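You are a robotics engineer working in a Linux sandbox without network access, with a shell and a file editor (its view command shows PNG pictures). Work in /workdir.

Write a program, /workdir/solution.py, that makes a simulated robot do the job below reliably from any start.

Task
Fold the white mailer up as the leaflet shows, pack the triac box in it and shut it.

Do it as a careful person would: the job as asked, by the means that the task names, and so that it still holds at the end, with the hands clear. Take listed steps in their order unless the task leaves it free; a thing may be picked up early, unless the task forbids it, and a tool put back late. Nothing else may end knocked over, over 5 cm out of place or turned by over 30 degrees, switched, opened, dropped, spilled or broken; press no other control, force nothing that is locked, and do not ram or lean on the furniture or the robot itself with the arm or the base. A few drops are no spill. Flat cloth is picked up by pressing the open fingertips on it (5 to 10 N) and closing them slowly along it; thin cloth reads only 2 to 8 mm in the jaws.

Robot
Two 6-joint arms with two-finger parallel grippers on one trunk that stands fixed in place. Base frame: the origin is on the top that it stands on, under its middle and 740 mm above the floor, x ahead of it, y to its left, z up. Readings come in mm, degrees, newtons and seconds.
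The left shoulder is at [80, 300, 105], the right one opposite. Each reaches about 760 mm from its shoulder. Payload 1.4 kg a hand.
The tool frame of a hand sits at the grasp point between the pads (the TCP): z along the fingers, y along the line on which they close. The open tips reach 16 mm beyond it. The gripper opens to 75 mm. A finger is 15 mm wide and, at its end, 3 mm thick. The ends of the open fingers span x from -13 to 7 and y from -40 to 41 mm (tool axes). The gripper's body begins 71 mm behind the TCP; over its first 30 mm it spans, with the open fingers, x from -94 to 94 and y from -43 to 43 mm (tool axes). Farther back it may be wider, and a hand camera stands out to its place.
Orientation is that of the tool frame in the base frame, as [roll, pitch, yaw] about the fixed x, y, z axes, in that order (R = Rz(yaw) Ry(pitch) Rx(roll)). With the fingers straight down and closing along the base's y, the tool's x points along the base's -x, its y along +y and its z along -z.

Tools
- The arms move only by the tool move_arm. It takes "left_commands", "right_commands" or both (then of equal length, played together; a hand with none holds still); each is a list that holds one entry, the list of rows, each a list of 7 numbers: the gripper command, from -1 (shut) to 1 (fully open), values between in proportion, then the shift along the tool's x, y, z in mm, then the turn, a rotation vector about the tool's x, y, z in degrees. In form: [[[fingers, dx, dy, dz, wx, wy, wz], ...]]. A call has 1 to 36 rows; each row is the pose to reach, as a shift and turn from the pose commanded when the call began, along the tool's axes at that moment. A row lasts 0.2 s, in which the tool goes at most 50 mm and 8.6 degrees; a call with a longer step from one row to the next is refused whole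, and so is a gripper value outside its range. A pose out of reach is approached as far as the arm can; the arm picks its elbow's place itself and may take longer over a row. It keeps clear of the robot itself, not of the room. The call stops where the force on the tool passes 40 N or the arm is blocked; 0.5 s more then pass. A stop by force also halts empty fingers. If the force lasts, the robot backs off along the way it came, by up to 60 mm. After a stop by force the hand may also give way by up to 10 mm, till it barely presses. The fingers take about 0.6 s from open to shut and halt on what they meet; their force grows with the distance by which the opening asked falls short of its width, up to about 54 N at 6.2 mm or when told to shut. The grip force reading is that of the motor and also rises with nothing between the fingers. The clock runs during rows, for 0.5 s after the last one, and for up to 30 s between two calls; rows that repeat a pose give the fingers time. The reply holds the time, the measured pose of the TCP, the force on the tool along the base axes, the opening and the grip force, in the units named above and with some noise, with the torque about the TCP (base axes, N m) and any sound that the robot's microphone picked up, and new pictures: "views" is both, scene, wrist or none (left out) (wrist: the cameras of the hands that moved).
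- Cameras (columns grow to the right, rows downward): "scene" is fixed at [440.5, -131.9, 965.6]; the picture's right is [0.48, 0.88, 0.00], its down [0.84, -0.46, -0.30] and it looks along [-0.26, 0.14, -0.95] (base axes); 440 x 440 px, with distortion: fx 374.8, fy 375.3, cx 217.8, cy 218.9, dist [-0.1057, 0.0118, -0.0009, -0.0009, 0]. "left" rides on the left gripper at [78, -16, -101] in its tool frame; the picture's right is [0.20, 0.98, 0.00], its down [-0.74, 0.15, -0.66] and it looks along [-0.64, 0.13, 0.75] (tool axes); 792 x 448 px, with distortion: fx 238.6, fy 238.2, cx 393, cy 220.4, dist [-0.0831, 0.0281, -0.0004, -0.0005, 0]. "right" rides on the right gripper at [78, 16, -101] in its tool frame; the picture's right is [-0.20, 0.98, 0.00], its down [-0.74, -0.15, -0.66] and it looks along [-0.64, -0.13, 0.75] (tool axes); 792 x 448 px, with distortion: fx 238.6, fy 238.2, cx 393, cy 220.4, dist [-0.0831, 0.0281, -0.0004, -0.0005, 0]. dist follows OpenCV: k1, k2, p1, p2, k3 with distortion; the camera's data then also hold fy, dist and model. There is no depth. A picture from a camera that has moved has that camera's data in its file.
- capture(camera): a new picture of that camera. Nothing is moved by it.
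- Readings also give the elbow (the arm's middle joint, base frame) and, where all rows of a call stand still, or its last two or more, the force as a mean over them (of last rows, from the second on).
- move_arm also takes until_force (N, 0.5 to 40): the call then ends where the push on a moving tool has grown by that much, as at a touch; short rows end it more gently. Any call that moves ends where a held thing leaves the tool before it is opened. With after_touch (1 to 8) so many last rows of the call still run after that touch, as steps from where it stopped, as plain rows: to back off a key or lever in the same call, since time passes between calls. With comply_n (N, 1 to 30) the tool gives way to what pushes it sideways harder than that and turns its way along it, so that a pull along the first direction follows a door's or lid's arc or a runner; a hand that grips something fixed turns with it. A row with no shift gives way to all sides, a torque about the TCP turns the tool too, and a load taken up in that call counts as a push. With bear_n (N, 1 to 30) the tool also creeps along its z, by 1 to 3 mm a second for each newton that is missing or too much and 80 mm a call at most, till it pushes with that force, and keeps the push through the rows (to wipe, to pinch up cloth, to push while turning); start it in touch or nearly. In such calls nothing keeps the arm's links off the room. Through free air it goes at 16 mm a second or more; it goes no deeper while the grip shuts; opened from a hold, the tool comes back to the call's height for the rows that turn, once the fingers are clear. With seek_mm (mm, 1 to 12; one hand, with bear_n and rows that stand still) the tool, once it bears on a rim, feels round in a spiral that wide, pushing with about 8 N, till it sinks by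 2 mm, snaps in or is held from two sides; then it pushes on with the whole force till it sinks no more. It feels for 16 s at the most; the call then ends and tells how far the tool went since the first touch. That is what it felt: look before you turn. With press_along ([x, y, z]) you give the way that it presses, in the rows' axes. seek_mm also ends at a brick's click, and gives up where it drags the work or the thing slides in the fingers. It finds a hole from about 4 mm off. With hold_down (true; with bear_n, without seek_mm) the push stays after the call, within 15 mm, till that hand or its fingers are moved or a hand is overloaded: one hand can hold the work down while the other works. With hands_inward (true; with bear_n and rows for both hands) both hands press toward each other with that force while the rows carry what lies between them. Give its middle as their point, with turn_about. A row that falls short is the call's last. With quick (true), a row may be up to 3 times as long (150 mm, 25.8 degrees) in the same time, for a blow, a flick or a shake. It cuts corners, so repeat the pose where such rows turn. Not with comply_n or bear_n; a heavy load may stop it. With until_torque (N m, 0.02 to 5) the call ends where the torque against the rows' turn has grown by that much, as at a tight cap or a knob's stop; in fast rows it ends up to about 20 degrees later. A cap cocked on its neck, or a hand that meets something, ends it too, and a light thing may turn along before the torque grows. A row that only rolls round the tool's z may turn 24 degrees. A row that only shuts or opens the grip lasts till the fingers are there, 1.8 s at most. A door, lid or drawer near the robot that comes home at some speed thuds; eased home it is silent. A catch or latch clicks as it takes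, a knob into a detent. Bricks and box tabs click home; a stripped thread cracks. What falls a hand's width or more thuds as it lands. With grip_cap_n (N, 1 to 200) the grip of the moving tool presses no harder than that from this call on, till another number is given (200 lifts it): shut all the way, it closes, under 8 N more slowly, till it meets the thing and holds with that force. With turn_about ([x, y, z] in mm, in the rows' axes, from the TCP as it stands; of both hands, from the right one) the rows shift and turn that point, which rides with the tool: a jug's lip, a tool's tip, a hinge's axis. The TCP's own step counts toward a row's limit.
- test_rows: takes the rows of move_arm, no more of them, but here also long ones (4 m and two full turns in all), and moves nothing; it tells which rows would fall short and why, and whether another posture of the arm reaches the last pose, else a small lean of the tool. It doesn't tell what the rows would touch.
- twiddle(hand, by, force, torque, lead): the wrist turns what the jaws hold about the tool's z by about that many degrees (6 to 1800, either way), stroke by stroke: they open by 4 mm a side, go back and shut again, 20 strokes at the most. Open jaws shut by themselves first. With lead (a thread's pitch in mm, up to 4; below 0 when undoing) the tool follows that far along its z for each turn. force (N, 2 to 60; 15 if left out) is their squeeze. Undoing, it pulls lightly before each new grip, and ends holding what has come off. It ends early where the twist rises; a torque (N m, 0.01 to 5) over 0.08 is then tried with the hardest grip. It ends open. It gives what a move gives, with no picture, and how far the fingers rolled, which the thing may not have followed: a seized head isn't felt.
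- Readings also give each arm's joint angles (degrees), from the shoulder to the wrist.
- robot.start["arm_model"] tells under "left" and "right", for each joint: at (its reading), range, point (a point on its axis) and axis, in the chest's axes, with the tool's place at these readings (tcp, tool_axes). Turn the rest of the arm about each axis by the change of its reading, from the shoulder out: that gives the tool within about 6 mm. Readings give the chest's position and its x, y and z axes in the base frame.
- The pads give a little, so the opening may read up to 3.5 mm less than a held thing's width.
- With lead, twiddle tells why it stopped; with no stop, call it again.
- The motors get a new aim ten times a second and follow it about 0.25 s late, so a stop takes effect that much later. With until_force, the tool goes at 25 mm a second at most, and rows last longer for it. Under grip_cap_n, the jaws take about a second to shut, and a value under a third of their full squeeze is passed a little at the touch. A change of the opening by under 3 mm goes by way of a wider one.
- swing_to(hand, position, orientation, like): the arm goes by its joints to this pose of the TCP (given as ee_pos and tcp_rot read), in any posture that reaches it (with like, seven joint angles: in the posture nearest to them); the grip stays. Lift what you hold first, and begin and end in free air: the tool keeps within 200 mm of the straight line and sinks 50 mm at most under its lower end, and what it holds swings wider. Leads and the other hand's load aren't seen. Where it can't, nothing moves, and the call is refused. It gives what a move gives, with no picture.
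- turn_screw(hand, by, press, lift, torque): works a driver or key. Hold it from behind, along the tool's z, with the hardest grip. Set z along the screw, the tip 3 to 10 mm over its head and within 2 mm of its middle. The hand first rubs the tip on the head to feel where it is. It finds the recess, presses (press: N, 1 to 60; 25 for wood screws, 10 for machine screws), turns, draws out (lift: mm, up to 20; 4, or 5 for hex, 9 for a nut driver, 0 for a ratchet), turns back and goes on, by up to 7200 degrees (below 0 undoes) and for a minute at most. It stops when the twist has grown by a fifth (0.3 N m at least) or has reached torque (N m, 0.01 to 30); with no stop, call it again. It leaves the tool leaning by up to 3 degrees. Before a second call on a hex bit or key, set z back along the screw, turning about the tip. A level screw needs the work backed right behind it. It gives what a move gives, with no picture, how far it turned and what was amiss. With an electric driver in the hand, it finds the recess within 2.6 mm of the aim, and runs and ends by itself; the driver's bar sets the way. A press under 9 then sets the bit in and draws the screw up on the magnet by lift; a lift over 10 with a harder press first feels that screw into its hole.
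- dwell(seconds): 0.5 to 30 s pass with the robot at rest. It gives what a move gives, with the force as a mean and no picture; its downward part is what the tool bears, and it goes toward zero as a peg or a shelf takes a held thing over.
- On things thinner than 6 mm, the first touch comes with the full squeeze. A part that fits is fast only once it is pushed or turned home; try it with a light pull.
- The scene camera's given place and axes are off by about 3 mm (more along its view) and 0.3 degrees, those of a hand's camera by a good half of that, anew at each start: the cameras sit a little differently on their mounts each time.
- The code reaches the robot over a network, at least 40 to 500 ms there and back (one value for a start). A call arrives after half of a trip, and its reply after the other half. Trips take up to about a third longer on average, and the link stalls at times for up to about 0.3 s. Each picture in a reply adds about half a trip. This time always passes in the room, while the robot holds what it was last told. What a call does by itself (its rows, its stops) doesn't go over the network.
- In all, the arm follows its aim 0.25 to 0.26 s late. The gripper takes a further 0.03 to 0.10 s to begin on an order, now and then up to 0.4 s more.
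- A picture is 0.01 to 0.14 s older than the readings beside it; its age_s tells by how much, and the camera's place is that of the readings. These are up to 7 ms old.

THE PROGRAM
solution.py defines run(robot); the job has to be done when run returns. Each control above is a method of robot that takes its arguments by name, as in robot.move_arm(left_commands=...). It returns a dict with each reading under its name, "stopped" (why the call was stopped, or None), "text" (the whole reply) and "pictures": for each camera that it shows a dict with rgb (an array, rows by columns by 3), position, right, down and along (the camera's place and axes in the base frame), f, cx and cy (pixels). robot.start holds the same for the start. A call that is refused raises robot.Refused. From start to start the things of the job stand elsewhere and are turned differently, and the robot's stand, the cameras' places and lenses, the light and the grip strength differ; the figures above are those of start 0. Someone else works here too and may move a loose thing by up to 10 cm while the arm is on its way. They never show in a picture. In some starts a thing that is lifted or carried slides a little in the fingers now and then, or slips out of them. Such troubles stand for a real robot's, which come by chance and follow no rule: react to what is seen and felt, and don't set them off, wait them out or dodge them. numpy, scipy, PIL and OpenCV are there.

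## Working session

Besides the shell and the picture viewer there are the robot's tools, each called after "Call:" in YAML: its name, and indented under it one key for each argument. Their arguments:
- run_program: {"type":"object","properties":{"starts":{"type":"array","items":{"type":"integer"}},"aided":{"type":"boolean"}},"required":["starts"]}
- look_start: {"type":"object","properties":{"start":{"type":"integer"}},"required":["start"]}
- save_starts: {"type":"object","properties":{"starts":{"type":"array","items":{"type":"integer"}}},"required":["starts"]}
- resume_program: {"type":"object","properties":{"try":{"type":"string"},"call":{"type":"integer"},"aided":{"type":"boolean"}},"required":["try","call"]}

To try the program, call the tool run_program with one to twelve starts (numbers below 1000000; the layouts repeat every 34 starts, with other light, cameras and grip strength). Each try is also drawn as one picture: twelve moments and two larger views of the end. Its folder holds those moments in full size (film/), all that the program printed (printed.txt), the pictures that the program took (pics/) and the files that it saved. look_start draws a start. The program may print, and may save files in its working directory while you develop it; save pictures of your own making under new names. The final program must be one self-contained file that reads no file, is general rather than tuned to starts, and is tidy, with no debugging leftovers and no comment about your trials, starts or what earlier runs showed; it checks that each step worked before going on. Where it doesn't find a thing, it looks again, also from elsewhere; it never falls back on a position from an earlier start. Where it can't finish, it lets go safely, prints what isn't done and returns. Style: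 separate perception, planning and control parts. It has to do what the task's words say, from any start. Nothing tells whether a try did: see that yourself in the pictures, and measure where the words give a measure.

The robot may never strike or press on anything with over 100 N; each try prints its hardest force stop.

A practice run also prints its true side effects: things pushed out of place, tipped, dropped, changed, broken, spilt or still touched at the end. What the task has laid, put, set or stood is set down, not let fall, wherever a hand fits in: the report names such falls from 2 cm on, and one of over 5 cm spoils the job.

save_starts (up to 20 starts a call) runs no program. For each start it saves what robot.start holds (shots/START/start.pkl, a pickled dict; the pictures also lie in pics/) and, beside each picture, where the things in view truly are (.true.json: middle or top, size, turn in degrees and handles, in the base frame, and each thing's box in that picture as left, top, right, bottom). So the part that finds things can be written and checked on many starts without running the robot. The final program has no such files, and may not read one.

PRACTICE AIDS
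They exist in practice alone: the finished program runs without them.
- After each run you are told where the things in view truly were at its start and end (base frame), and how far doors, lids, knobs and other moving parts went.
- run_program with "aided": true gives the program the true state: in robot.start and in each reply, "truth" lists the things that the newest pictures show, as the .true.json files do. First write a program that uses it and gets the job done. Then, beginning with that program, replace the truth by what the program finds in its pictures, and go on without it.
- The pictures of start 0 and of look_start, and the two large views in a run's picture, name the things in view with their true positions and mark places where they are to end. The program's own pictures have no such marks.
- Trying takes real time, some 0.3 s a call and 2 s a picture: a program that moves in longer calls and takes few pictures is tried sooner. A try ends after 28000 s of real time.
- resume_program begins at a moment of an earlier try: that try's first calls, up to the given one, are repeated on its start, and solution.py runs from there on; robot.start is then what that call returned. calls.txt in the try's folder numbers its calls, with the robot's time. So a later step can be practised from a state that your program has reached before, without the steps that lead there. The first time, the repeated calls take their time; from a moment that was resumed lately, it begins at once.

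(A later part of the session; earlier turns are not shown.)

```bash
cd /workdir && cat src/p3_planning.py src/p4_control.py
```

```text
# ======================================================================================
# Planning: where the hands go. Keys lie in the mailer's frame and are written for the
# right hand; the left hand takes their mirror image.
# ======================================================================================

Key = namedtuple("Key", "turn place force width tip", defaults=((0, 0, 0), None, TIP))
Target = namedtuple("Target", "tool force width tip", defaults=((0, 0, 0), None, TIP))

DOWN = np.diag([1.0, -1, -1])
WALL_GRIP = np.array([40, -52.5, 26])


def along(out, forward=0):
    """Fingers down and closing along y, camera outward; the body leans out and to the front by so much."""
    return turned(forward * X) @ turned(out * Y) @ DOWN


def across(out, forward=0):
    """Fingers down and closing along x, camera to the front; the body leans out and to the front by so much."""
    return turned(out * Y) @ turned(forward * X) @ turned(-90 * Z) @ DOWN


def moved(key, shift, **changes):
    return key._replace(place=np.add(key.place, shift), **changes)


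def target_of(key, frame, side=RIGHT):
    mirror, swap = np.diag([side, 1, 1]), np.diag([1, side, 1])
    turn, tip = mirror @ key.turn @ swap, swap @ key.tip
    tool = frame @ pose(turn, mirror @ key.place - turn @ tip)
    return Target(tool, frame[:3, :3] @ mirror @ key.force, key.width, tip)


def panel_point(name, angles, point):
    """Where a point of the flat pattern's right half is, and which way the inside of its panel faces."""
    frame = panel_poses(angles, RIGHT_HALF)[name]
    return apply(frame, point), frame[:3, 2]


# ---- Free space -----------------------------------------------------------------------

def rest_target(side):
    return target_of(Key(turned(180 * Z) @ along(10), (340, -290 * side, 130), width=FULLY_OPEN), np.eye(4))


def room_for(side, joints):
    """The least room of a posture: in mm to the post, the arms and the room, a joint's degree counting 4."""
    arm = posture(side, joints)
    hand = apply(arm.tool, HAND_POINTS[side])
    room = [4 * np.min([joints - JOINT_LOW, JOINT_HIGH - joints]), 4 * (joints[2] - 20), hand[:, 0].min() + 90,
            415 - abs(arm.points[2, 1]), 255 - (side * hand[:, 1]).max()]
    forearm = np.linspace(arm.points[2], arm.points[4], 8)
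    for points, girth, obstacles in ((hand, 0, [*POST, *arm_links(arm)[:2]]), (forearm, 40, POST)):
        for start, end, radius in obstacles:
            span = np.subtract(end, start)
            share = np.clip((points - start) @ span / (span @ span), 0, 1)
            room.append(np.linalg.norm(points - start - np.outer(share, span), axis=1).min() - radius - girth)
    return min(room)


def room_along(side, targets):
    return min(room_for(side, joints_for(side, target.tool)) for target in targets)


def clearance(side, tool, obstacles):
    gaps = []
    for frame, low, high in obstacles:
        local = apply(invert(frame) @ tool, HAND_POINTS[side])
        gaps.append(np.linalg.norm(local - np.clip(local, low, high), axis=1).min())
    return min(gaps)


def glide_is_free(side, start, end, obstacles):
    """Whether the way by the joints between two postures has room, and comes no nearer to things than its ends."""
    def margins(joints):
        tool = posture(side, joints).tool
        return np.array([clearance(side, tool, obstacles), apply(tool, HAND_POINTS[side])[:, 2].min(), room_for(side, joints)])

    least = np.min([(22, 45, 15), margins(start) - 5, margins(end) - 5], 0)
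    return all((margins(start + share * (end - start)) > least).all()
               for share in (0.5, 0.2, 0.8, 0.35, 0.65, 0.1, 0.9, 0.04, 0.96))


def detour(side, start, end, obstacles):
    """The targets to pass on a glide between two postures: none where the way is free, or none is found."""
    if glide_is_free(side, start, end, obstacles):
        return []
    backed = [joints_for(side, posture(side, joints).tool @ pose(np.eye(3), -way * Z))
              for joints in (start, end) for way in (40, 90, 150)]
    stops = [(joints, posture(side, joints).tool) for joints in backed if room_for(side, joints) > 15]
    stops += [stop for stop in zip(*view_postures(side)) if clearance(side, stop[1], obstacles) > 30]
    nodes = np.array([start, end] + [joints for joints, _ in stops])
    cost = (((nodes[:, None] - nodes) * (2, 2, 1.5, 1, 1, 0.6)) ** 2).sum(2) + 50 ** 2
    free = lru_cache(None)(lambda a, b: glide_is_free(side, nodes[a], nodes[b], obstacles))
    for _ in range(100):
        following, way = dijkstra(cost, indices=1, return_predecessors=True)[1], [0]
        while way[-1] != 1:
            way.append(following[way[-1]])
        blocked = [leg for leg in zip(way, way[1:]) if not free(*leg)]
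        if not blocked:
            for node in way[1:-1]:
                if free(way[way.index(node) - 1], way[way.index(node) + 1]):
                    way.remove(node)
            return [Target(stops[node - 2][1]) for node in way[1:-1]]
        for a, b in blocked:
            cost[a, b] = cost[b, a] = 1e9
    return []


@lru_cache
def view_postures(side):
    """Postures that hold the hand over the table with its fingers more or less down."""
    found = []
    for joints in np.random.default_rng(0).uniform((-20, -25, 55, 0, 40, -105), (75, 50, 135, 80, 140, 105), (5000, 6)):
        tool = posture(side, joints).tool
        if tool[2, 2] < -0.5 and 110 < tool[2, 3] < 270 and tool[0, 3] < 450:
            hand = apply(tool, HAND_POINTS[side]) * (1, -side, 1)
            if hand[:, 2].min() > 95 and -150 < hand[:, 1].min() and hand[:, 1].max() < 400 and room_for(side, joints) > 35:
                found.append((joints, tool))
    return [np.array(column) for column in zip(*found)]


def view_targets(side, spots, count, obstacles):
    """Poses from which the hand's camera sees the spots well, as unlike each other as they can be."""
    joints, tools = view_postures(side)
    eyes = tools @ HAND_CAMERA[side]
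    x, y, z = np.moveaxis((spots - eyes[:, None, :3, 3]) @ eyes[:, :3, :3], -1, 0)
    shown = (np.abs(x) < 1.35 * z) & (y > -0.75 * z) & (y < np.where(np.abs(x) < 0.6 * z, -0.1, 0.4) * z)
    worth = shown * np.minimum(1, 220 / np.linalg.norm((x, y, z), axis=0))
    weights, novelty = np.ones(len(spots)), np.ones(len(joints))
    for _ in range(count):
        merit = worth @ weights * (1 + novelty)
        best = next(i for i in np.argsort(-merit) if clearance(side, tools[i], obstacles) > 50)
        weights *= 1 - 0.6 * shown[best]
        novelty = np.minimum(novelty, np.linalg.norm(joints - joints[best], axis=1) / 110)
        yield Target(tools[best], width=0)


def table_spots(xs, ys):
    return block(np.linspace(*xs, 5), np.linspace(*ys, 6), (0,))


# ---- Sliding the flat blank by a fingertip in one of its slots ------------------------

class Drag:
    """One way of dragging the blank from its place toward a goal."""
    PLAY = 11  # the fingertip turns so far in the slot before the blank follows

    def __init__(self, side, slot, facing, finger, start, goal):
        self.side, self.start, self.goal = side, start, goal
        self.slot, self.outward = slot * SLOT * X, slot * X
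        self.turn = turned(7 * finger * facing * Y) @ turned(90 * facing * Z) @ DOWN
        self.tip = np.array([-0.5, finger * (FULLY_OPEN / 2 + 1.2), TIP[2]])
        self.share = 0
        for share in np.linspace(0, 1, 11):
            if room_along(side, [self.target(share, 1, twist=self.twist(share)), self.target(share, 30)]) < 24:
                break
            self.share = share

    def place(self, share):
        change = np.subtract(self.goal, self.start)
        return self.start + np.r_[change[:2] * min(1, 2 * share), wrapped(change[2]) * share]

    def twist(self, share):
        return np.sign(wrapped(self.goal[2] - self.start[2])) * min(self.PLAY, 100 * share)

    def target(self, share, height, shift=0, force=(0, 0, 0), twist=0):
        key = Key(turned(twist * Z) @ self.turn, self.slot + shift * self.outward + height * Z, force, FULLY_OPEN, self.tip)
        return target_of(key, on_table(*self.place(share)))

    def hover(self):
        return self.target(0, 32)

    def enter(self):
        return [self.target(0, 8, -2), self.target(0, 3, -2, -3 * Z),
                *(self.target(0, 2, shift, 2.5 * self.outward - 3 * Z) for shift in (0, 2, 4))]

    def way(self):
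        targets = []
        for share in np.linspace(0, self.share, 25)[1:]:
            step = self.target(share, 1).tool[:3, 3] - self.target(share - 0.01, 1).tool[:3, 3]
            pull = 2 * step / (np.linalg.norm(step) + 0.1) - 2.5 * Z
            targets.append(self.target(share, 1, twist=self.twist(share))._replace(force=pull))
        return targets + [self.target(self.share, 1, force=-2 * Z)]


def best_drag(start, goal):
    drags = [Drag(side, slot, facing, finger, start, goal)
             for side in SIDES for slot in SIDES for facing in SIDES for finger in SIDES]
    return max(drags, key=lambda drag: 1000 * drag.share + min(80, room_along(
        drag.side, [drag.target(share, 1) for share in (0, drag.share / 2, drag.share)])))


# ---- The triac box --------------------------------------------------------------------

def triac_target(place, lean, lift, width=None):
    """The hand round the triac box at a place (x, y, yaw), lifted by so much."""
    return target_of(Key(along(lean), (0, 0, 9 + lift), width=width), on_table(*place))


def triac_way(side, places, lean):
    """Low over the table from place to place, in arcs round the arm's base."""
    base = np.array([60, -300 * side])
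    polar = []
    for x, y, yaw in places:
        bearing = np.degrees(np.arctan2(y - base[1], x - base[0]))
        polar.append((np.linalg.norm((x, y) - base), bearing, wrapped(yaw - bearing - 180)))
    way = np.concatenate([np.linspace(start, end, 6) for start, end in zip(polar, polar[1:])])
    return [triac_target((*(base + radius * np.array(cos_sin(bearing))), roll + bearing + 180), lean, 9)
            for radius, bearing, roll in way]


def triac_grasp(side, place, routes):
    """The grasp (place, lean) and the route with the most room for carrying the triac box."""
    def merit(choice):
        grasp, lean, route = choice
        way = [triac_target(grasp, lean, 60), *triac_way(side, [grasp, *route], lean)]
        outmost = np.abs(apply(way[0].tool, HAND_POINTS[side])[:, 1]).max()
        return min(room_along(side, way), 45) - lean / 3 - max(0, outmost - 420) / 8

    return max((((place[0], place[1], place[2] + flip), lean, route)
                for flip in (0, 180) for lean in (0, 15, 30) for route in routes), key=merit)


# ---- The long walls; these keys lie in a frame whose x points at the wall -------------

LongWall = namedtuple("LongWall", "name side y radius leans press_lean press")
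BACK_WALL = LongWall("back", RIGHT, 0, 38, (62, 56, 37), 30, 17)
FRONT_WALL = LongWall("front", LEFT, 70, 39, (55, 55, 55), 55, 15.5)


def wall_key(wall, angle, force=0, outward_force=0, inset=0):
    """The shut fingertips on the outside of a long wall that stands at this angle."""
    cos, sin = cos_sin(angle)
    outward, inward = np.array([cos, 0, sin]), np.array([-sin, 0, cos])
    place = (HALF_WIDTH, wall.y, CARD / 2) + (wall.radius - inset) * outward - 3.5 * inward
    return Key(across(np.interp(angle, (48, 85, 135), wall.leans)), place, force * inward + outward_force * outward, 0)


def wall_press_key(wall, angle, force):
    """Pressing down on the wall at a slant at which neither the fingers slip on it nor the mailer on the table."""
    cos, sin = cos_sin((180 - angle) / 2)
    lean = wall.press_lean if angle > 140 else wall.leans[-1]
    return wall_key(wall, angle)._replace(turn=across(lean), force=force * np.array([-sin, 0, -cos]))


def wall_contact(tip):
    """The angle of the long wall that the fingertips lean on, and their distance from its hinge."""
    x, z = tip[0] - HALF_WIDTH, tip[2] - CARD / 2
    return np.degrees(np.arctan2(z, x) + 2.5 / np.hypot(x, z)), np.hypot(x, z)


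def lid_lever_key(angle, force):
    """Under the wing that overhangs the table, which levers lid and back wall up."""
    cos, sin = cos_sin(angle)
    return Key(across(57), (HALF_WIDTH + 118 * cos, 98, 118 * sin), force * np.array([-sin, 0, cos]), 0)


# ---- Ears, side walls, wings and flap -------------------------------------------------

STAND_BY = Key(along(25), (140, -20, 120))
OVER_THE_BOX = Key(along(18, 18), (45, -25, 90))


def ear_key(name, angles, angle, force=0, radius=40, gap=3):
    """The shut fingertips on the outside of an ear."""
    at_back = name == "back ear"
    place, inward = panel_point(name, {**angles, name: angle}, (EAR_HINGE + radius, 74 if at_back else -74, -gap))
    if at_back:
        turn = along(42, 28) if angle > 40 else along(50, 12 * (angle > 0))
    else:
        turn = along(np.interp(angle, (0, 60), (28, 45)))
    return Key(turn, place, force * inward, 0)


def inner_wall_point(outer, top, inner, gap):
    return panel_point("inner wall", {"outer wall": outer, "wall top": top, "inner wall": inner}, (174, -7, -gap))


def side_lift_key(outer, top=8, width=0, gap=1.5):
    """A fingertip behind the inner wall raises the side; at the end the jaws open to straddle it."""
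    place, inward = inner_wall_point(outer, top, 8, gap)
    turn = turned(15 * (outer < 70) * Z) @ across(54, np.interp(outer, (16, 40, 62, 85, 91), (0, 5, 12, 20, 28)))
    return Key(turn, place, min(2.5, outer / 20) * inward * (gap < 2), width, (0, width / 2 + 1.2, TIP[2]))


def side_hook_key(outer):
    """The lower finger behind an outer wall whose inner wall is already curled over, and lies in the open jaws."""
    place, _ = panel_point("outer wall", {"outer wall": outer}, (HALF_LENGTH + 30, -7, -3))
    return Key(across(50, 36), place, width=70, tip=(0, -35, TIP[2]))


def roll_over_keys():
    """One finger comes to lie on the outer wall while the other rolls the inner wall down into the box."""
    keys = []
    for top, inner, lean, force, outside in ((52, 10, 50, 3, 95.5), (74, 10, 40, 3, 92.5), (96, 10, 30, 3, 90.5),
                                             (96, 27, 16, 3, 90.5), (96, 43, 3, 2, 90.5), (96, 57, -8, 1, 90.5)):
        place, inward = inner_wall_point(91, top, inner, 0)
        (cos, sin), reach = cos_sin(lean), outside - place[0]
        width = reach / cos if lean > 0 else reach * cos - (50 - place[2]) * sin
        keys.append(Key(across(lean, 36), place, force * inward, width, (0, width / 2, TIP[2])))
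    return keys


def wing_key(angles, angle, force=0, width=50, gap=0):
    """One finger behind the wing, the other in front of the lid."""
    yaw = np.interp(angle, (30, 90), (22, 0))
    gap += 1.2 + 9 * np.tan(np.radians(max(0, yaw + 10 - angle)))
    pushed = np.interp(angle, (0, 10, 50, 100), (0, 1, 1, 0)) * (force > 0)
    angles = {"wing": angle, "lid": angles["lid"] + 3 * pushed, "back": angles["back"] + (91 - angles["back"]) * pushed}
    place, inward = panel_point("wing", angles, (WING_HINGE + 28 - 4 * (angle > 140), LID_HINGE + 38, -gap))
    return Key(turned(-yaw * Z) @ along(65), place, force * inward, width, (-7, width / 2 + 1.2, TIP[2]))


def flap_key(angles, angle, top, width=None, back_off=0):
    """The jaws on the tuck flap; the lid leans back as the flap is rolled over to its top angle."""
    lid = np.interp(angle, (30, top), (angles["lid"], -20))
    place, _ = panel_point("flap", {**angles, "flap": angle, "lid": lid}, (45, FLAP_HINGE + 25, CARD / 2))
    turn = along(48, angle + lid + angles["back"] - 90)
    return Key(turn, place - back_off * turn[:, 2], np.interp(angle, (62, 82), (0, 3)) * Y, width)


# ---- Shutting the lid -----------------------------------------------------------------

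TUCK_WAY = ((10, 76), (18, 86), (26, 96), (34, 106), (41, 113), (47, 116),
            (52, 117), (57, 117), (63, 116), (68, 114), (73, 110))  # angles of lid and flap
TUCK_WIDTH, TUCK_X, TUCK_LEVER, BACK_STOP = 35, -25, 26, 91.5
LID_AXIS = np.array([0, 50.3, 49.6])


def tuck_key(angles, flap_moment=0, lid_moment=0, gap=0, trim=(0, 0)):
    """The front finger on the flap, bending it under while it brings the lid down; moments in N mm."""
    place, inward = panel_point("flap", angles, (TUCK_X, FLAP_HINGE + TUCK_LEVER, -gap))
    _, shutting = panel_point("lid", angles, (0, 0, 0))
    depth, push = FLAP_HINGE - LID_HINGE, flap_moment / TUCK_LEVER
    rest = lid_moment - push * (depth * cos_sin(angles["flap"])[0] + TUCK_LEVER)
    radial = unit((place - LID_AXIS) * (0, 1, 1))
    force = push * inward + (rest / 85 * shutting if rest > 0 else rest / depth * np.cross(inward, X))
    force += trim[1] * np.cross(X, radial) - trim[0] * radial
    return Key(along(40, max(angles["lid"] - 33, -5)), place, force, TUCK_WIDTH, (5, TUCK_WIDTH / 2, TIP[2]))


def about_lid_axis(point):
    """Distance from the lid's hinge, and the angle forward of the vertical."""
    _, y, z = np.subtract(point, LID_AXIS)
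    return np.array([np.hypot(y, z), np.degrees(np.arctan2(-y, z))])


def lid_key(lid, forward, width, force):
    """The rear finger on top of the lid."""
    place, shutting = panel_point("lid", {"back": BACK_STOP, "lid": lid}, (TUCK_X, LID_HINGE + 78, 0))
    return Key(along(40, forward), place, force * shutting, width, (5, -width / 2, TIP[2]))


# ======================================================================================
# Control: soft arms that are told where to rest and how hard to push
# ======================================================================================

class Setback(Exception):
    """A step did not go as it should."""


class OutOfReach(Setback):
    """The arm could not follow a row."""


class Arms:
    """Turns targets into the rows of move_arm, allowing for the joints' errors and their give."""

    def __init__(self, robot, tracker):
        self.robot, self.tracker, self.reply = robot, tracker, robot.start
        self.command = {side: self.told(side) for side in SIDES}
        self.opening = {side: min(self.width(side), FULLY_OPEN) for side in SIDES}
        self.adrift, self.clicks = set(), 0

    def told(self, side):
        turn = Rotation.from_euler("xyz", self.reply[HAND[side] + "_tcp_rot"], degrees=True)
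        return pose(turn.as_matrix(), self.reply[HAND[side] + "_ee_pos"])

    def width(self, side):
        return self.reply[HAND[side] + "_grip_width"]

    def joints(self, side):
        """The joints as read, with what the gears give under the hand's weight and its push."""
        read = joints_for(side, self.told(side))
        return read + sag(side, read) - (joints_for(side, self.command[side]) - read) * GEAR_GIVE / SERVO_GIVE

    def tool(self, side):
        return posture(side, self.joints(side) + self.tracker.joint_error(side)).tool

    def motor_joints(self, side, target):
        """The joints to ask for, so that the hand rests at the target and pushes with its force."""
        joints = joints_for(side, target.tool)
        push = joint_torques(posture(side, joints), target.tip, target.force)
        return joints - self.tracker.joint_error(side) - sag(side, joints) + push * (SERVO_GIVE + GEAR_GIVE)

    def move(self, side, targets, **options):
        """Go through the targets in straight lines."""
        way, width = [], self.opening[side]
        for target in targets:
            width = width if target.width is None else target.width
            way.append((posture(side, self.motor_joints(side, target)).tool, width))
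        self.play(side, way, **options)

    def glide(self, side, target):
        """Go to a target through free air by the joints."""
        start, end = joints_for(side, self.command[side]), self.motor_joints(side, target)
        count = int(np.abs(end - start).max() / 6) + 2
        widths = np.linspace(self.opening[side], self.opening[side] if target.width is None else target.width, count)
        way = [(posture(side, joints).tool, width) for joints, width in zip(np.linspace(start, end, count), widths)]
        try:
            self.play(side, way[1:], step=45, turn=8.3, hold=2)
        except OutOfReach:
            self.swing(side, way[-1][0])
            self.grip(side, widths[-1])
        if side in self.adrift:
            with suppress(self.robot.Refused):
                self.swing(side, self.command[side])

    def swing(self, side, tool):
        """Let the robot find its way to a pose; this also makes its commanded pose the one that is kept here."""
        angles = Rotation.from_matrix(tool[:3, :3]).as_euler("xyz", degrees=True)
        self.reply = self.robot.swing_to(hand=HAND[side], position=tool[:3, 3].tolist(), orientation=angles.tolist(),
                                         like=list(self.reply[HAND[side] + "_joint angles"]))
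        self.command[side] = tool
        self.adrift.discard(side)

    def grip(self, side, width, **options):
        self.play(side, [(self.command[side], width)], hold=3, **options)

    def relax(self, side):
        """Stop pushing."""
        self.play(side, [(self.told(side), self.opening[side])])

    def wait(self, seconds):
        self.reply = self.robot.dwell(seconds=seconds)

    def play(self, side, way, step=20, turn=7, hold=0, carrying=False, **options):
        """Send (pose, opening) pairs as rows of at most so many mm and degrees; hold repeats the last."""
        rows, (last, last_width) = [], (self.command[side], self.opening[side])
        for tool, width in way:
            length = max(np.linalg.norm(tool[:3, 3] - last[:3, 3]) / step, np.linalg.norm(turn_between(last, tool)) / turn)
            shares = np.linspace(0, 1, int(length) + 2)[1:]
            rows += [(blend(last, tool, share), last_width + share * (width - last_width)) for share in shares]
            last, last_width = tool, width
        rows += rows[-1:] * hold
        for first in range(0, len(rows), 36):
            stopped = self.send(side, rows[first:first + 36], options)
            if stopped and (carrying or "held thing" not in stopped):
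                raise Setback(stopped)
            if stopped:
                done = first + int(re.search(r"row (\d+)", stopped).group(1)) - 1
                return self.play(side, rows[done:], step, turn, carrying=True, **options)

    def send(self, side, rows, options):
        start = self.command[side]
        commands = [[float(np.clip(2 * width / FULLY_OPEN - 1, -1, 1)), *apply(invert(start), tool[:3, 3]).tolist(),
                     *turn_between(start, tool).tolist()] for tool, width in rows]
        self.reply = self.robot.move_arm(**{HAND[side] + "_commands": [commands]}, **options)
        self.command[side], self.opening[side] = rows[-1]
        self.clicks += len(re.findall(r"heard.*click", self.reply["text"]))
        stopped = self.reply["stopped"]
        short = re.search(r"out of reach.*", self.reply["text"])
        if stopped or short:
            for halted in SIDES if stopped and "held thing" not in stopped else [side]:
                self.command[halted] = self.told(halted)
                self.adrift.add(halted)
        if short and not stopped:
            raise OutOfReach(short.group())
        return stopped

    def view(self, camera):
        picture = self.robot.capture(camera=CAMERA[camera])["pictures"][CAMERA[camera]]
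        joints = {side: self.joints(side) for side in SIDES}
        told = None
        if camera != SCENE:
            self.tracker.follow_arm(camera, joints[camera])
            told = self.told(camera)
        return self.tracker.view(camera, picture, told, joints, {side: self.width(side) for side in SIDES})
```

```bash
cd /workdir && sed -n 1,330p src/p5_job.py
```

```text
# ======================================================================================
# The job: the leaflet's steps, each checked and tried again where it did not work
# ======================================================================================

class Job:
    TRIES = 3

    def __init__(self, robot):
        self.tracker = Tracker()
        self.arms = Arms(robot, self.tracker)
        self.quarter = 0      # the keys' frame is turned by this from the mailer's
        self.edge = None      # how far ahead the table ends
        self.triac = None     # where the triac box lies
        self.holder = None    # the hand that holds the front wall, with the frame and lean of its grip

    def steps(self):
        return [("find the mailer", self.find_mailer),
                ("make room for the mailer", self.park_triac),
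                ("slide the mailer to the table's edge", self.slide_to_edge),
                ("raise the back wall", self.raise_back_wall),
                ("raise the front wall", self.raise_front_wall),
                ("fold the left ears in", lambda: self.fold_ears(LEFT)),
                ("fold the left side wall", lambda: self.fold_side(LEFT)),
                ("fold the right ears in", lambda: self.fold_ears(RIGHT)),
                ("fold the right side wall", lambda: self.fold_side(RIGHT)),
                ("pack the triac box", self.pack),
                ("bend the left wing", lambda: self.bend_wing(LEFT)),
                ("bend the right wing", lambda: self.bend_wing(RIGHT)),
                ("bend the tuck flap", self.bend_flap),
                ("shut the lid", self.shut_lid)]

    def run(self):
        steps = self.steps()
        for number, (name, step) in enumerate(steps):
            if not self.attempt(name, step):
                print("Not done:", "; ".join(name for name, _ in steps[number:]))
                return
        print("The mailer is folded, packed and shut.")

    def attempt(self, name, step):
        for number in range(self.TRIES):
            try:
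                if number:
                    self.tracker.loosen(15, 6, 6)
                    self.survey()
                step()
                return True
            except (Setback, self.arms.robot.Refused) as trouble:
                print(f"Setback at '{name}': {trouble}")
                self.let_go()
        return False

    # ---- Moving and looking

    def frame(self):
        x, y, yaw = self.tracker.place()
        return on_table(x, y, yaw + self.quarter)

    def angle(self, name, side=RIGHT):
        return self.tracker.angles()[own(side, name)]

    def angles(self, side):
        return {name: self.angle(name, side) for name in list(RIGHT_HALF)[1:]}

    def expect(self, side, name, angle, spread):
        self.tracker.expect_fold(own(side, name), angle, spread)

    def measure(self, side, name):
        """The angle of a fold; unless it is known, this hand looks at it from one place after another."""
        name = own(side, name)
        if self.tracker.spreads()[name] > 2:
            seen = False
            for _ in self.tour(side, self.tracker.landmarks(name), 4):
                seen |= self.look(side)
                if self.tracker.spreads()[name] < 2:
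                    break
            if not seen:
                raise Setback("the mailer is not where it should be")
        return self.tracker.angles()[name]

    def check(self, side, name, low, high):
        angle = self.measure(side, name)
        if not low <= angle <= high:
            raise Setback(f"the {own(side, name)} stands at {angle:.0f} degrees")

    def tip(self, side, tip=TIP):
        """Where a point of the hand is, in the terms of that hand's keys."""
        return apply(invert(self.frame()) @ self.arms.tool(side), np.multiply(tip, (1, side, 1))) * (side, 1, 1)

    def go(self, side, *keys, frame=None, **options):
        frame = self.frame() if frame is None else frame
        self.arms.move(side, [target_of(key, frame, side) for key in keys], **options)

    def obstacles(self, side):
        return self.tracker.obstacles() + [Obstacle(self.arms.tool(-side), *box) for box in HAND_BOXES]

    def travel(self, side, target):
        """Glide to a target, round the mailer and the other hand."""
        for stop in detour(side, self.arms.joints(side), joints_for(side, target.tool), self.obstacles(side)) + [target]:
            self.arms.glide(side, stop)

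    def tour(self, side, spots, count):
        """Bring the hand to one pose after another from which it sees the spots."""
        for target in view_targets(side, spots, count, self.obstacles(side)):
            self.travel(side, target)
            yield

    def rest(self, side):
        self.travel(side, rest_target(side))

    def look(self, camera, search=False):
        """Take a picture and bring the mailer's place and folds up to date; tells whether it was seen."""
        view = self.arms.view(camera)
        return (not search and self.tracker.update(view)) or self.tracker.update(view, search=True)

    def approach(self, side, key):
        """Glide to a key in free air and look from there; follow the mailer if it has moved."""
        for _ in range(3):
            aim = target_of(key, self.frame(), side)
            self.travel(side, aim)
            if not self.look(side) and not self.look(SCENE):
                raise Setback("the mailer is not where it should be")
            if np.linalg.norm(target_of(key, self.frame(), side).tool[:3, 3] - aim.tool[:3, 3]) < 15:
                return

    def overlook(self, side, count=1):
        """Look at the mailer from above; tells whether it was seen."""
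        return sum(self.look(side) for _ in self.tour(side, self.tracker.landmarks(), count)) > 0

    def locate(self):
        """Search the whole table for the mailer."""
        self.tracker.expect_place(self.tracker.place(), 300, 90)
        if self.look(SCENE, search=True):
            return
        for side in (RIGHT, LEFT):
            found = any(self.look(SCENE, search=True) or self.look(side, search=True)
                        for _ in self.tour(side, table_spots((80, 330), (50 * side, -330 * side)), 3))
            self.rest(side)
            if found:
                return
        raise Setback("the mailer is not to be seen")

    def survey(self, count=1):
        """Look at the mailer with each hand in turn, which also shows the errors of that arm."""
        for side in sorted(SIDES, key=lambda side: side * self.tracker.place()[1]):
            if not self.overlook(side, count):
                self.locate()
                self.overlook(side, count)
            self.rest(side)

    def let_go(self):
        """Open what grips, draw both hands back along their fingers and bring them to rest."""
        self.holder = None
        for side in SIDES:
            try:
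                self.arms.relax(side)
                self.arms.grip(side, min(self.arms.width(side) + 14, FULLY_OPEN), grip_cap_n=200)
                if np.linalg.norm(self.arms.tool(side)[:3, 3] - rest_target(side).tool[:3, 3]) > 40:
                    self.arms.move(side, [Target(self.arms.tool(side) @ pose(np.eye(3), -50 * Z))])
                self.rest(side)
            except (Setback, self.arms.robot.Refused) as trouble:
                print(f"The {HAND[side]} hand could not be drawn back: {trouble}")

    # ---- Finding things and making room

    def find_mailer(self):
        self.locate()
        self.survey(4)

    def find_edge(self):
        for side in SIDES:
            for _ in self.tour(side, np.r_[table_spots((280, 400), (-120, 220)), self.tracker.landmarks()], 2):
                view = self.arms.view(side)
                self.tracker.update(view)
                edge, length = table_edge(view, self.tracker.eye(view))
                if length > 100:
                    self.rest(side)
                    return edge
            self.rest(side)
        raise Setback("the table's edge is not to be seen")

    def see_triac(self, camera, guess, reach, least=0.45):
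        view = self.arms.view(camera)
        eye = self.tracker.eye(view)
        view.hide(eye, self.tracker.solids(self.tracker.mailer()))
        found = match_triac(view, eye, guess, reach)
        if found.score > least:
            self.triac = np.array(found[1:])
        return found.score > least

    def confirm_triac(self):
        side, (x, y, _) = self.triac_side(), self.triac
        spots = table_spots((x - 70, x + 70), (y - 70, y + 70))
        return any(self.see_triac(side, (x, y), 40, 0.38) for _ in self.tour(side, spots, 2))

    def find_triac(self):
        """Search with the scene camera, then with the hands; what is found gets a closer look."""
        if self.see_triac(SCENE, (170, 0), 620, 0.35) and self.confirm_triac():
            return
        for side in SIDES:
            self.rest(-side)
            for y in (-190 * side, -460 * side):
                for _ in self.tour(side, table_spots((40, 300), (y - 140, y + 140)), 3):
                    if self.see_triac(side, (170, y), 220, 0.27) and self.triac_side() == side and self.confirm_triac():
                        return
        raise Setback("the triac box is not to be seen")

    def triac_side(self):
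        return LEFT if self.triac[1] > 0 else RIGHT

    def parking_spot(self, side):
        return min(230, self.edge - 65), -350 * side

    def pick_triac(self, routes):
        """Grip the triac box; gives the hand, its lean and the way to the end of the best route."""
        for _ in range(4):
            side, expected = self.triac_side(), self.triac
            grasp, lean, route = triac_grasp(side, expected, routes(side))
            self.travel(side, triac_target(grasp, lean, 75, FULLY_OPEN))
            if not self.see_triac(side, expected[:2], 40):
                self.find_triac()
            elif np.linalg.norm(self.triac[:2] - expected[:2]) < 20 and abs(wrapped(2 * (self.triac[2] - expected[2]))) < 30:
                break
        else:
            raise Setback("the triac box is not where it was seen")
        grasp = (*self.triac[:2], grasp[2] + wrapped(2 * (self.triac[2] - grasp[2])) / 2)
        self.arms.move(side, [triac_target(grasp, lean, 40), triac_target(grasp, lean, 0)], step=14, hold=1)
        self.arms.grip(side, 0, grip_cap_n=20)
        self.check_triac_held(side)
        return side, lean, [grasp, *route]

    def check_triac_held(self, side):
        if abs(self.arms.width(side) - TRIAC_SIZE[1] + 2) > 6:
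            raise Setback("the triac box is not in the hand")

    def park_triac(self):
        """Set the triac box aside if it lies where the mailer is to be worked on."""
        self.edge = self.edge or self.find_edge()
        self.find_triac()
        if abs(self.triac[1]) < 330:
            side, lean, places = self.pick_triac(lambda side: [[(*self.parking_spot(side), yaw)] for yaw in (0, 180)])
            self.arms.move(side, triac_way(side, places, lean) + [triac_target(places[-1], lean, -1)], hold=1, carrying=True)
            self.check_triac_held(side)
            self.arms.grip(side, FULLY_OPEN, grip_cap_n=200)
            self.triac = np.array(places[-1])
            self.arms.move(side, [triac_target(places[-1], lean, 75)])
        self.rest(self.triac_side())

    def slide_to_edge(self):
        """Turn the blank so that one row of ears and a wing overhang the table, where fingers get under them."""
        goal = np.array([self.edge - 50, 38, 180])
        for _ in range(6):
            off = self.tracker.place() - goal
            if -7 < off[0] < 9 and abs(off[1]) < 15 and abs(wrapped(off[2])) < 4:
                return
            self.drag(goal)
        raise Setback("the blank does not follow the finger")

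    def drag(self, goal):
        plan = best_drag(self.tracker.place(), goal)
        if not plan.share:
            raise Setback("no slot of the blank is within reach")
        side = plan.side
        self.travel(side, plan.hover())
        seen = self.look(side)
        if seen and np.linalg.norm(self.tracker.place()[:2] - plan.start[:2]) < 15:
            plan.start = self.tracker.place()
            self.arms.move(side, plan.enter(), step=10, hold=1)
            self.arms.move(side, plan.way(), step=8, turn=4, hold=1)
            self.arms.move(side, [plan.target(plan.share, height) for height in (2, 40)], step=10)
            self.tracker.expect_place(plan.place(plan.share), 5, 3)
        if not self.overlook(side):
            self.locate()
        self.rest(side)

    # ---- Front and back wall

    def hold_floor(self, side, turn, x, y, force):
        self.go(side, Key(turn, (x, y, 30), width=0), Key(turn, (x, y, 8)), step=14)
        self.go(side, Key(turn, (x, y, 1), -force * Z), step=12, hold=1)

    def push_wall_over(self, wall):
        """Push a long wall far over, harder where it lags, with the fingertips kept below its rim."""
        start, extra, outward = self.angle(wall.name), 0, 0.4
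        if start > 30:
            self.go(wall.side, wall_key(wall, start - 20), step=12)
        for angle in np.linspace(start, 140, int((140 - start) / 17) + 2):
            force = min(0.6 + 0.14 * (angle - start) + 1.2 * (start < 30), 6.1) + extra
            self.go(wall.side, wall_key(wall, angle, force, outward), step=8, hold=1)
            reached, radius = wall_contact(self.tip(wall.side))
            extra = np.clip(extra + 0.12 * (angle - reached), -2, 5)
            outward = np.clip(outward + 0.12 * (wall.radius - radius), -1.5, 1.5)
        self.expect(wall.side, wall.name, 80, 15)
        self.go(wall.side, wall_press_key(wall, 138, 9), step=5, hold=1)

    def crease_wall(self, wall, extra):
        """Press the wall far over for a while, so that it springs back no farther than upright."""
        self.go(wall.side, wall_press_key(wall, 143, 0.7 * wall.press), step=5, hold=2)
        for force in wall.press + extra + np.array([0, 2, 4]):
            self.go(wall.side, wall_press_key(wall, 148, force), step=5, hold=3)
            if wall_contact(self.tip(wall.side))[0] > 145:
                break
        self.expect(wall.side, wall.name, 86, 15)
        for side in SIDES:
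            self.expect(side, wall.name + " ear", -13, 6)
        self.arms.wait(20)
        self.go(wall.side, *(wall_key(wall, angle, inset=3) for angle in (140, 130, 110, 90, 75)))
        self.tracker.loosen(9, 4, 3)

    def lever_back_wall(self):
        self.approach(RIGHT, Key(across(57), (205, 98, 30), width=0))
        self.go(RIGHT, Key(across(57), (205, 98, -22)), Key(across(57), (172, 98, -22)), step=12, hold=1)
        self.expect(RIGHT, "back", 50, 15)
        self.go(RIGHT, *(lid_lever_key(angle, 1.8) for angle in (10, 25, 42, 60, 76, 90, 105)), step=14, hold=10)
        self.go(RIGHT, *(lid_lever_key(angle, 0) for angle in (90, 70, 50, 38)), Key(across(62), (140, 60, 45)))
        self.tracker.loosen(1.5, 1.5, 3)
        self.look(LEFT)

    def raise_back_wall(self):
        self.quarter = 90
        if self.angle("back") < 20:
            self.slide_to_edge()
            self.survey(2)
        holding = across(49)
        for extra in (0, 2, 4):
            if self.measure(LEFT, "back") >= 82:
                break
            self.approach(LEFT, Key(holding, (30, 0, 50), width=0))
```

```bash
cd /workdir && sed -n 331,660p src/p5_job.py
```

```text
            self.hold_floor(LEFT, holding, 30, 0, 19)
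            if self.angle("back") < 38:
                self.lever_back_wall()
            else:
                self.approach(RIGHT, Key(across(62), (170, 0, 30), width=0))
            self.go(RIGHT, Key(across(62), (105, 0, 26)))
            self.push_wall_over(BACK_WALL)
            self.go(LEFT, Key(holding, (30, 0, 6)), Key(holding, (30, 0, 12)))
            self.go(LEFT, Key(holding, (120, 0, 25)), Key(across(35), (170, 20, 50)), step=30)
            self.crease_wall(BACK_WALL, extra)
            self.go(RIGHT, Key(across(57), (140, 0, 50)), Key(across(50), (190, 0, 70)))
        self.check(LEFT, "back", 78, 100)
        self.rest(LEFT)

    def raise_front_wall(self):
        self.quarter = 90
        holding, y = across(0, 25), FRONT_WALL.y
        for extra in (0, 2, 4):
            if self.measure(LEFT, "front") >= 83:
                break
            self.travel(LEFT, target_of(Key(across(40), (150, y, 70), width=0), self.frame(), LEFT))
            self.approach(RIGHT, Key(holding, (-20, -5, 65), width=0))
            self.hold_floor(RIGHT, holding, 0, -5, 22)
            self.approach(LEFT, Key(across(55), (122, y, 25), width=0))
            if self.angle("front") < 30:
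                self.go(LEFT, Key(across(55), (120, y, -18)), Key(across(55), (90, y, -18)), step=12, hold=1)
            self.push_wall_over(FRONT_WALL)
            self.crease_wall(FRONT_WALL, extra)
            self.go(LEFT, Key(across(55), (110, y, 50)), Key(across(40), (150, y, 70)))
            self.go(RIGHT, Key(holding, (0, -5, 6)), Key(holding, (-10, -5, 75)))
        self.check(LEFT, "front", 81, 100)
        self.rest(LEFT)

    # ---- Holding and carrying the mailer by its front wall

    def take(self, side, lean):
        self.approach(side, Key(along(lean), WALL_GRIP + 50 * Z, width=30))
        top = panel_point("front", self.angles(side), (WALL_GRIP[0], -HALF_WIDTH - 42, CARD / 2))[0]
        self.go(side, Key(along(lean), top + 15 * Z), Key(along(lean), WALL_GRIP), step=14, hold=1)
        self.arms.grip(side, 0, grip_cap_n=200)
        self.holder = side, self.frame(), lean
        self.tracker.loosen(2, 1.5, 2)
        if not 0.7 < self.arms.width(side) < 6:
            raise Setback("the front wall is not in the hand")

    def move_holder(self, lift=0, roll=0, press=0):
        side, frame, lean = self.holder
        self.go(side, Key(turned(roll * Y) @ along(lean), WALL_GRIP + lift * Z, -press * Z), frame=frame, step=10, hold=1)

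    def carry(self, goal):
        side, start, lean = self.holder
        end = on_table(*goal)
        way = [target_of(Key(along(lean), WALL_GRIP + lift * Z), blend(start, end, share), side)
               for share, lift in [(share, 8) for share in np.linspace(0, 1, 12)] + [(1, 0)]]
        self.tracker.expect_place(goal, 4, 2.5)
        self.holder = side, end, lean
        self.arms.move(side, way, step=12, hold=1, carrying=True)

    def release(self):
        side, frame, lean = self.holder
        self.move_holder()
        self.arms.grip(side, 20)
        self.go(side, Key(along(lean), WALL_GRIP + (5, 0, 50)), frame=frame)
        self.holder = None
        self.tracker.loosen(2.5, 1.5, 2)

    def hold_for(self, worker):
        """Bring the mailer where this hand can work on its side, and hold it there with the other."""
        side, self.quarter = -worker, 0
        if self.holder and self.holder[0] == side:
            return
        if self.holder:
            self.release()
            self.stand_by(worker)
        goal = np.array([min(250, self.edge - 58), 45 * worker, 270])
        for _ in range(3):
            off = self.tracker.place() - goal
            if np.linalg.norm(off[:2]) < 14 and abs(wrapped(off[2])) < 7:
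                break
            self.take(side, 15 if abs(wrapped(off[2])) > 40 else 40)
            self.carry(goal)
            self.release()
            self.stand_by(worker)
        else:
            raise Setback("the mailer does not come along")
        self.take(side, 40)
        self.move_holder(press=8)

    def stand_by(self, side, width=0):
        self.approach(side, STAND_BY._replace(width=width))

    # ---- Ears and side walls

    def fold_ears(self, side):
        self.hold_for(side)
        for name in ("front ear", "back ear"):
            for top in (146, 156, 162):
                if self.measure(side, name) >= 80:
                    break
                self.fold_ear(side, name, top)
            self.check(side, name, 76, 110)
        if self.measure(side, "back") < 86:
            self.nudge_back_wall(side)

    def fold_ear(self, side, name, top):
        first = max(self.angle(name, side), 0) - 20
        self.approach(side, moved(ear_key(name, self.angles(side), min(first, 0), radius=43, gap=10), (25, 0, 15)))
        angles = self.angles(side)
        behind = ear_key(name, angles, first, radius=43, gap=10)
        self.go(side, moved(behind, (18, 0, 0)), behind, step=15)
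        self.expect(side, name, 90, 25)
        self.go(side, *(ear_key(name, angles, angle, 1.5) for angle in np.linspace(first + 10, top, 9)), step=12, hold=1)
        self.arms.wait(12)
        back = [ear_key(name, angles, angle, radius=38, gap=4.5) for angle in (140, 120, 90)]
        self.go(side, *back, moved(back[-1], (15, 0, 45)), step=15)
        self.tracker.loosen(1.5, 1.5, 2)
        self.stand_by(side)

    def nudge_back_wall(self, side):
        """Draw the lid forward by its wing, which sets the back wall upright."""
        self.go(side, Key(along(50), (160, 40, 100)), Key(along(58), (150, 104, 108)), Key(along(58), (98, 104, 108)), step=25)
        self.go(side, Key(along(58), (98, 42, 108)), step=10, hold=2)
        self.go(side, Key(along(58), (98, 70, 108)), Key(along(58), (150, 70, 108)), step=15)
        self.expect(side, "back", 88, 4)
        self.tracker.loosen(1.5, 1.5, 2)
        self.stand_by(side)

    def expect_side(self, side, angles, spreads):
        for name, angle, spread in zip(("outer wall", "wall top", "inner wall"), angles, spreads):
            self.expect(side, name, angle, spread)

    def fold_side(self, side):
        """Raise the outer wall and roll the inner wall over until its tab clicks into the slot."""
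        if self.angle("outer wall", side) < 25:
            self.fold_ears(side)
        self.hold_for(side)
        if self.measure(side, "outer wall") < 84:
            self.raise_side(side)
            clicked = self.roll_side_over(side)
            self.tracker.loosen(2, 1.5, 2)
            self.expect_side(side, *((LOCKED_SIDE, (4, 1, 1)) if clicked else ((70, 65, 70), (15, 9, 9))))
            self.stand_by(side)
            self.check(side, "outer wall", 84, 98)
        self.expect_side(side, LOCKED_SIDE, (0, 0, 0))

    def raise_side(self, side):
        outer, curl = self.angle("outer wall", side), self.angle("wall top", side) + self.angle("inner wall", side)
        if outer < 25:
            self.get_under_side(side)
        elif curl < 60:
            self.approach(side, side_lift_key(outer - 15, gap=20))
        else:
            self.approach(side, moved(side_hook_key(outer - 8), (40, 0, 25)))
            self.go(side, *(side_hook_key(angle) for angle in np.linspace(outer - 8, 85, 4)), step=12, hold=1)
            return
        self.expect_side(side, (50, 10, 3), (12, 8, 8))
        for angle, top, width in ((16, 8, 0), (40, 8, 0), (62, 8, 0), (85, 8, 26), (91, 30, 54)):
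            if angle > outer - 15:
                self.go(side, side_lift_key(angle, top, width), step=12, hold=1)

    def get_under_side(self, side):
        """The holder tips the mailer so that the fingertips get under the end of the side."""
        turn = side_lift_key(0).turn
        self.approach(side, Key(turn, (220, 0, 40), width=0))
        self.move_holder(lift=12, roll=4)
        self.go(side, Key(turn, (215, 0, 8)), Key(turn, (174, 0, 7)), step=12, hold=1)
        self.go(side, Key(turn, (174, 0, 16)))
        self.move_holder(lift=-1)
        self.move_holder(press=8)
        self.expect_side(side, (9, 5, 4), (4, 4, 4))
        self.tracker.loosen(3, 2, 1)
        self.look(side)

    def roll_side_over(self, side):
        """Tells whether the tab clicked home."""
        for key in roll_over_keys():
            self.go(side, key, step=8, turn=5, hold=1)
            if np.linalg.norm(self.tip(side, key.tip) - key.place) > 16:
                raise Setback("the inner wall does not roll over")
        self.expect_side(side, (55, 55, 55), (12, 9, 9))
        seated, clicks = Key(across(0, 36), (84.6, -7, 18), width=0), self.arms.clicks
        for rock in (8, 11, 14):
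            self.go(side, Key(across(-rock, 36), (82, -7, 21), width=0), hold=4, grip_cap_n=20)
            self.go(side, Key(across(0.7 * rock, 36), (84, -7, 22)), turn=3, hold=2)
            self.go(side, Key(across(0, 36), (84.6, -7, 22)), turn=3, hold=2)
            if self.arms.width(side) < 12:
                self.go(side, seated._replace(force=-16 * Z), step=4, hold=2, grip_cap_n=12)
                self.go(side, seated)
            if self.arms.clicks > clicks:
                break
            self.go(side, Key(across(-rock, 36), (79, -7, 21), width=25), hold=2)
        self.arms.grip(side, 26, grip_cap_n=200)
        self.go(side, Key(across(10, 36), (90, -25, 80)), Key(across(15, 25), (130, -20, 100)))
        return self.arms.clicks > clicks

    # ---- Packing

    def pack(self):
        if self.holder:
            holder = self.holder[0]
            self.release()
            self.stand_by(holder)
        for side in SIDES:
            self.rest(side)

        def routes(side):
            yaw = self.tracker.place()[2] + 90 - 90 * side
            beside = [(*apply(self.frame(), (x * side, y, 0))[:2], yaw) for x, y in ((235, -30), (170, -22))]
            return [[(*self.parking_spot(side), 180), *beside]]

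        side, lean, places = self.pick_triac(routes)
        self.arms.move(side, triac_way(side, places, lean), carrying=True)
        self.check_triac_held(side)
        way_in = [Key(along(lean), place) for place in ((170, -22, 18), (160, -20, 74), (0, -20, 74), (0, -10, 58))]
        seated = Key(along(lean), (0, -6, 12), -3 * Z)
        self.go(side, *way_in, carrying=True)
        self.go(side, seated, step=12, hold=2, carrying=True)
        self.check_triac_held(side)
        if np.linalg.norm(self.tip(side) - seated.place) > 9:
            self.go(side, *way_in[::-1], moved(way_in[0], -10 * Z), hold=1, carrying=True)
            raise Setback("the triac box does not go in")
        self.go(side, Key(along(lean), seated.place, width=61), hold=3, grip_cap_n=200)
        self.go(side, *way_in[:1:-1], Key(along(lean), (130, -25, 85)))
        self.tracker.loosen(2, 1, 1)

    # ---- Wings, flap and lid

    def steady(self, side, turn):
        """Keep the mailer in place by pressing on the triac box in it."""
        self.stand_by(side)
        self.go(side, OVER_THE_BOX, Key(turn, (25, -8, 42)), step=25)
        self.go(side, Key(turn, (25, -8, 33), -16 * Z), step=12, hold=1)

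    def unsteady(self, side, turn):
        self.go(side, Key(turn, (25, -8, 38)), OVER_THE_BOX, STAND_BY, step=25)

    def bend_wing(self, side):
        self.stand_by(side)
        self.steady(-side, along(22, 22))
        self.approach(side, moved(wing_key(self.angles(side), 0, gap=12), (40, 0, 0)))
        angles = self.angles(side)
        self.go(side, wing_key(angles, 0, gap=12), wing_key(angles, 0, gap=3), step=15)
        self.expect(side, "wing", 98, 25)
        for pair, force in (((10, 25), 3.6), ((40, 55), 4.4), ((70, 85), 4.4), ((100, 115), 4.4)):
            self.go(side, *(wing_key(angles, angle, force) for angle in pair), step=10, hold=1)
        self.go(side, wing_key(angles, 130, 3.5, 36), wing_key(angles, 145, 2, 26), step=10, hold=1)
        self.go(side, wing_key(angles, 175, 0, 8)._replace(width=0), hold=4, grip_cap_n=15)
        self.arms.wait(5)
        free = wing_key(angles, 90, gap=2)
        self.go(side, wing_key(angles, 150, 0, 28), wing_key(angles, 120, 0, 45), free, step=10, grip_cap_n=200)
        self.go(side, moved(free, (60, 0, 10)))
        self.tracker.loosen(2.5, 2, 3)
        self.unsteady(-side, along(22, 22))
        self.stand_by(side, None)
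        self.check(side, "wing", 85, 125)

    def bend_flap(self, top=112):
        self.stand_by(RIGHT)
        self.steady(LEFT, along(34, 24))
        self.go(RIGHT, Key(along(60, 10), (140, 50, 170), width=50))
        self.go(RIGHT, flap_key(self.angles(RIGHT), 0, top, 50, 45), hold=2)
        self.look(RIGHT)
        angles = self.angles(RIGHT)
        self.go(RIGHT, flap_key(angles, 0, top), step=15, hold=1)
        self.arms.grip(RIGHT, 0)
        if self.arms.width(RIGHT) < 0.7:
            raise Setback("the flap is not in the hand")
        self.expect(RIGHT, "flap", 61, 15)
        self.go(RIGHT, *(flap_key(angles, angle, top) for angle in np.linspace(0, top, 9)[1:]), hold=1)
        self.arms.wait(4)
        self.go(RIGHT, *(flap_key(angles, angle, top) for angle in np.linspace(top, 62, 4)[1:]))
        self.go(RIGHT, flap_key(angles, 62, top, 24), hold=2)
        self.go(RIGHT, flap_key(angles, 62, top, back_off=50))
        self.expect(RIGHT, "lid", -6, 4)
        self.tracker.loosen(5, 3, 3)
        self.unsteady(LEFT, along(34, 24))
        self.look(LEFT)
        self.check(RIGHT, "flap", 45, 90)

    def press_side_wall(self, side):
        """Keep the mailer in place by pressing on top of a side wall, clear of the lid's way."""
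        above = Key(across(38, 5), (84.5, -14, 58), width=0, tip=(0, -2.3, TIP[2]))
        self.stand_by(side)
        self.approach(side, moved(above, (20, -6, 27)))
        self.go(side, above, hold=1)
        for force in (4, 16):
            self.go(side, moved(above, -7 * Z, force=force * np.array([-0.2, 0, -1])), step=8, hold=1)
        return above

    def shut_lid(self):
        self.stand_by(RIGHT)
        above = self.press_side_wall(LEFT)
        self.go(RIGHT, Key(along(45, 30), (110, 0, 200), width=TUCK_WIDTH))
        self.go(RIGHT, moved(tuck_key(self.angles(RIGHT), gap=12), (60, 0, 15)), hold=2)
        self.look(RIGHT)
        self.tuck(self.angles(RIGHT))
        self.go(RIGHT, lid_key(74, 25, TUCK_WIDTH, 2.5), lid_key(76, 8, TUCK_WIDTH + 4, 2.5), lid_key(78, 0, 44, 3),
                step=8, turn=5, hold=1)
        self.go(RIGHT, lid_key(84, 0, 44, 4), lid_key(88, 0, 44, 7), step=8, hold=1)
        self.go(RIGHT, lid_key(88, 0, 44, 13), step=8, hold=1)
        self.arms.wait(10)
        self.go(RIGHT, lid_key(88, 0, 44, 0), moved(lid_key(88, 0, 44, 0), 30 * Z), step=10)
        self.go(RIGHT, Key(along(40), (150, -20, 130)))
        self.go(LEFT, moved(above, -5 * Z), moved(above, 8 * Z), moved(above, (70, 0, 50)), step=10)
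        self.tracker.loosen(3, 2, 2)
        self.stand_by(RIGHT, None)
        self.check(RIGHT, "lid", 84, 100)
        for side in SIDES:
            self.rest(side)

    def tuck(self, start):
        """Bring the lid down with the flap bent under, so that it passes inside the front wall."""
        self.go(RIGHT, tuck_key(start, gap=12), hold=1)
        self.go(RIGHT, tuck_key({"back": BACK_STOP, "lid": start["lid"] + 5, "flap": start["flap"] + 5}, 40, 100),
                step=8, hold=1)
        for name, angle, spread in (("back", 90, 2), ("lid", 90, 15), ("flap", 88, 4)):
            self.expect(RIGHT, name, angle, spread)
        trim = np.zeros(2)
        for lid, flap in TUCK_WAY:
            if lid > start["lid"] + 5:
                key = tuck_key({"back": BACK_STOP, "lid": lid, "flap": flap}, 40 + 1.2 * (flap - 61), 130, trim=trim)
                self.go(RIGHT, key, step=10, hold=1)
                off = about_lid_axis(self.tip(RIGHT, key.tip)) - about_lid_axis(key.place)
                trim = np.clip(trim + off * (0.25, -0.15), -2, (7, 2))


def run(robot):
    Job(robot).run()
```

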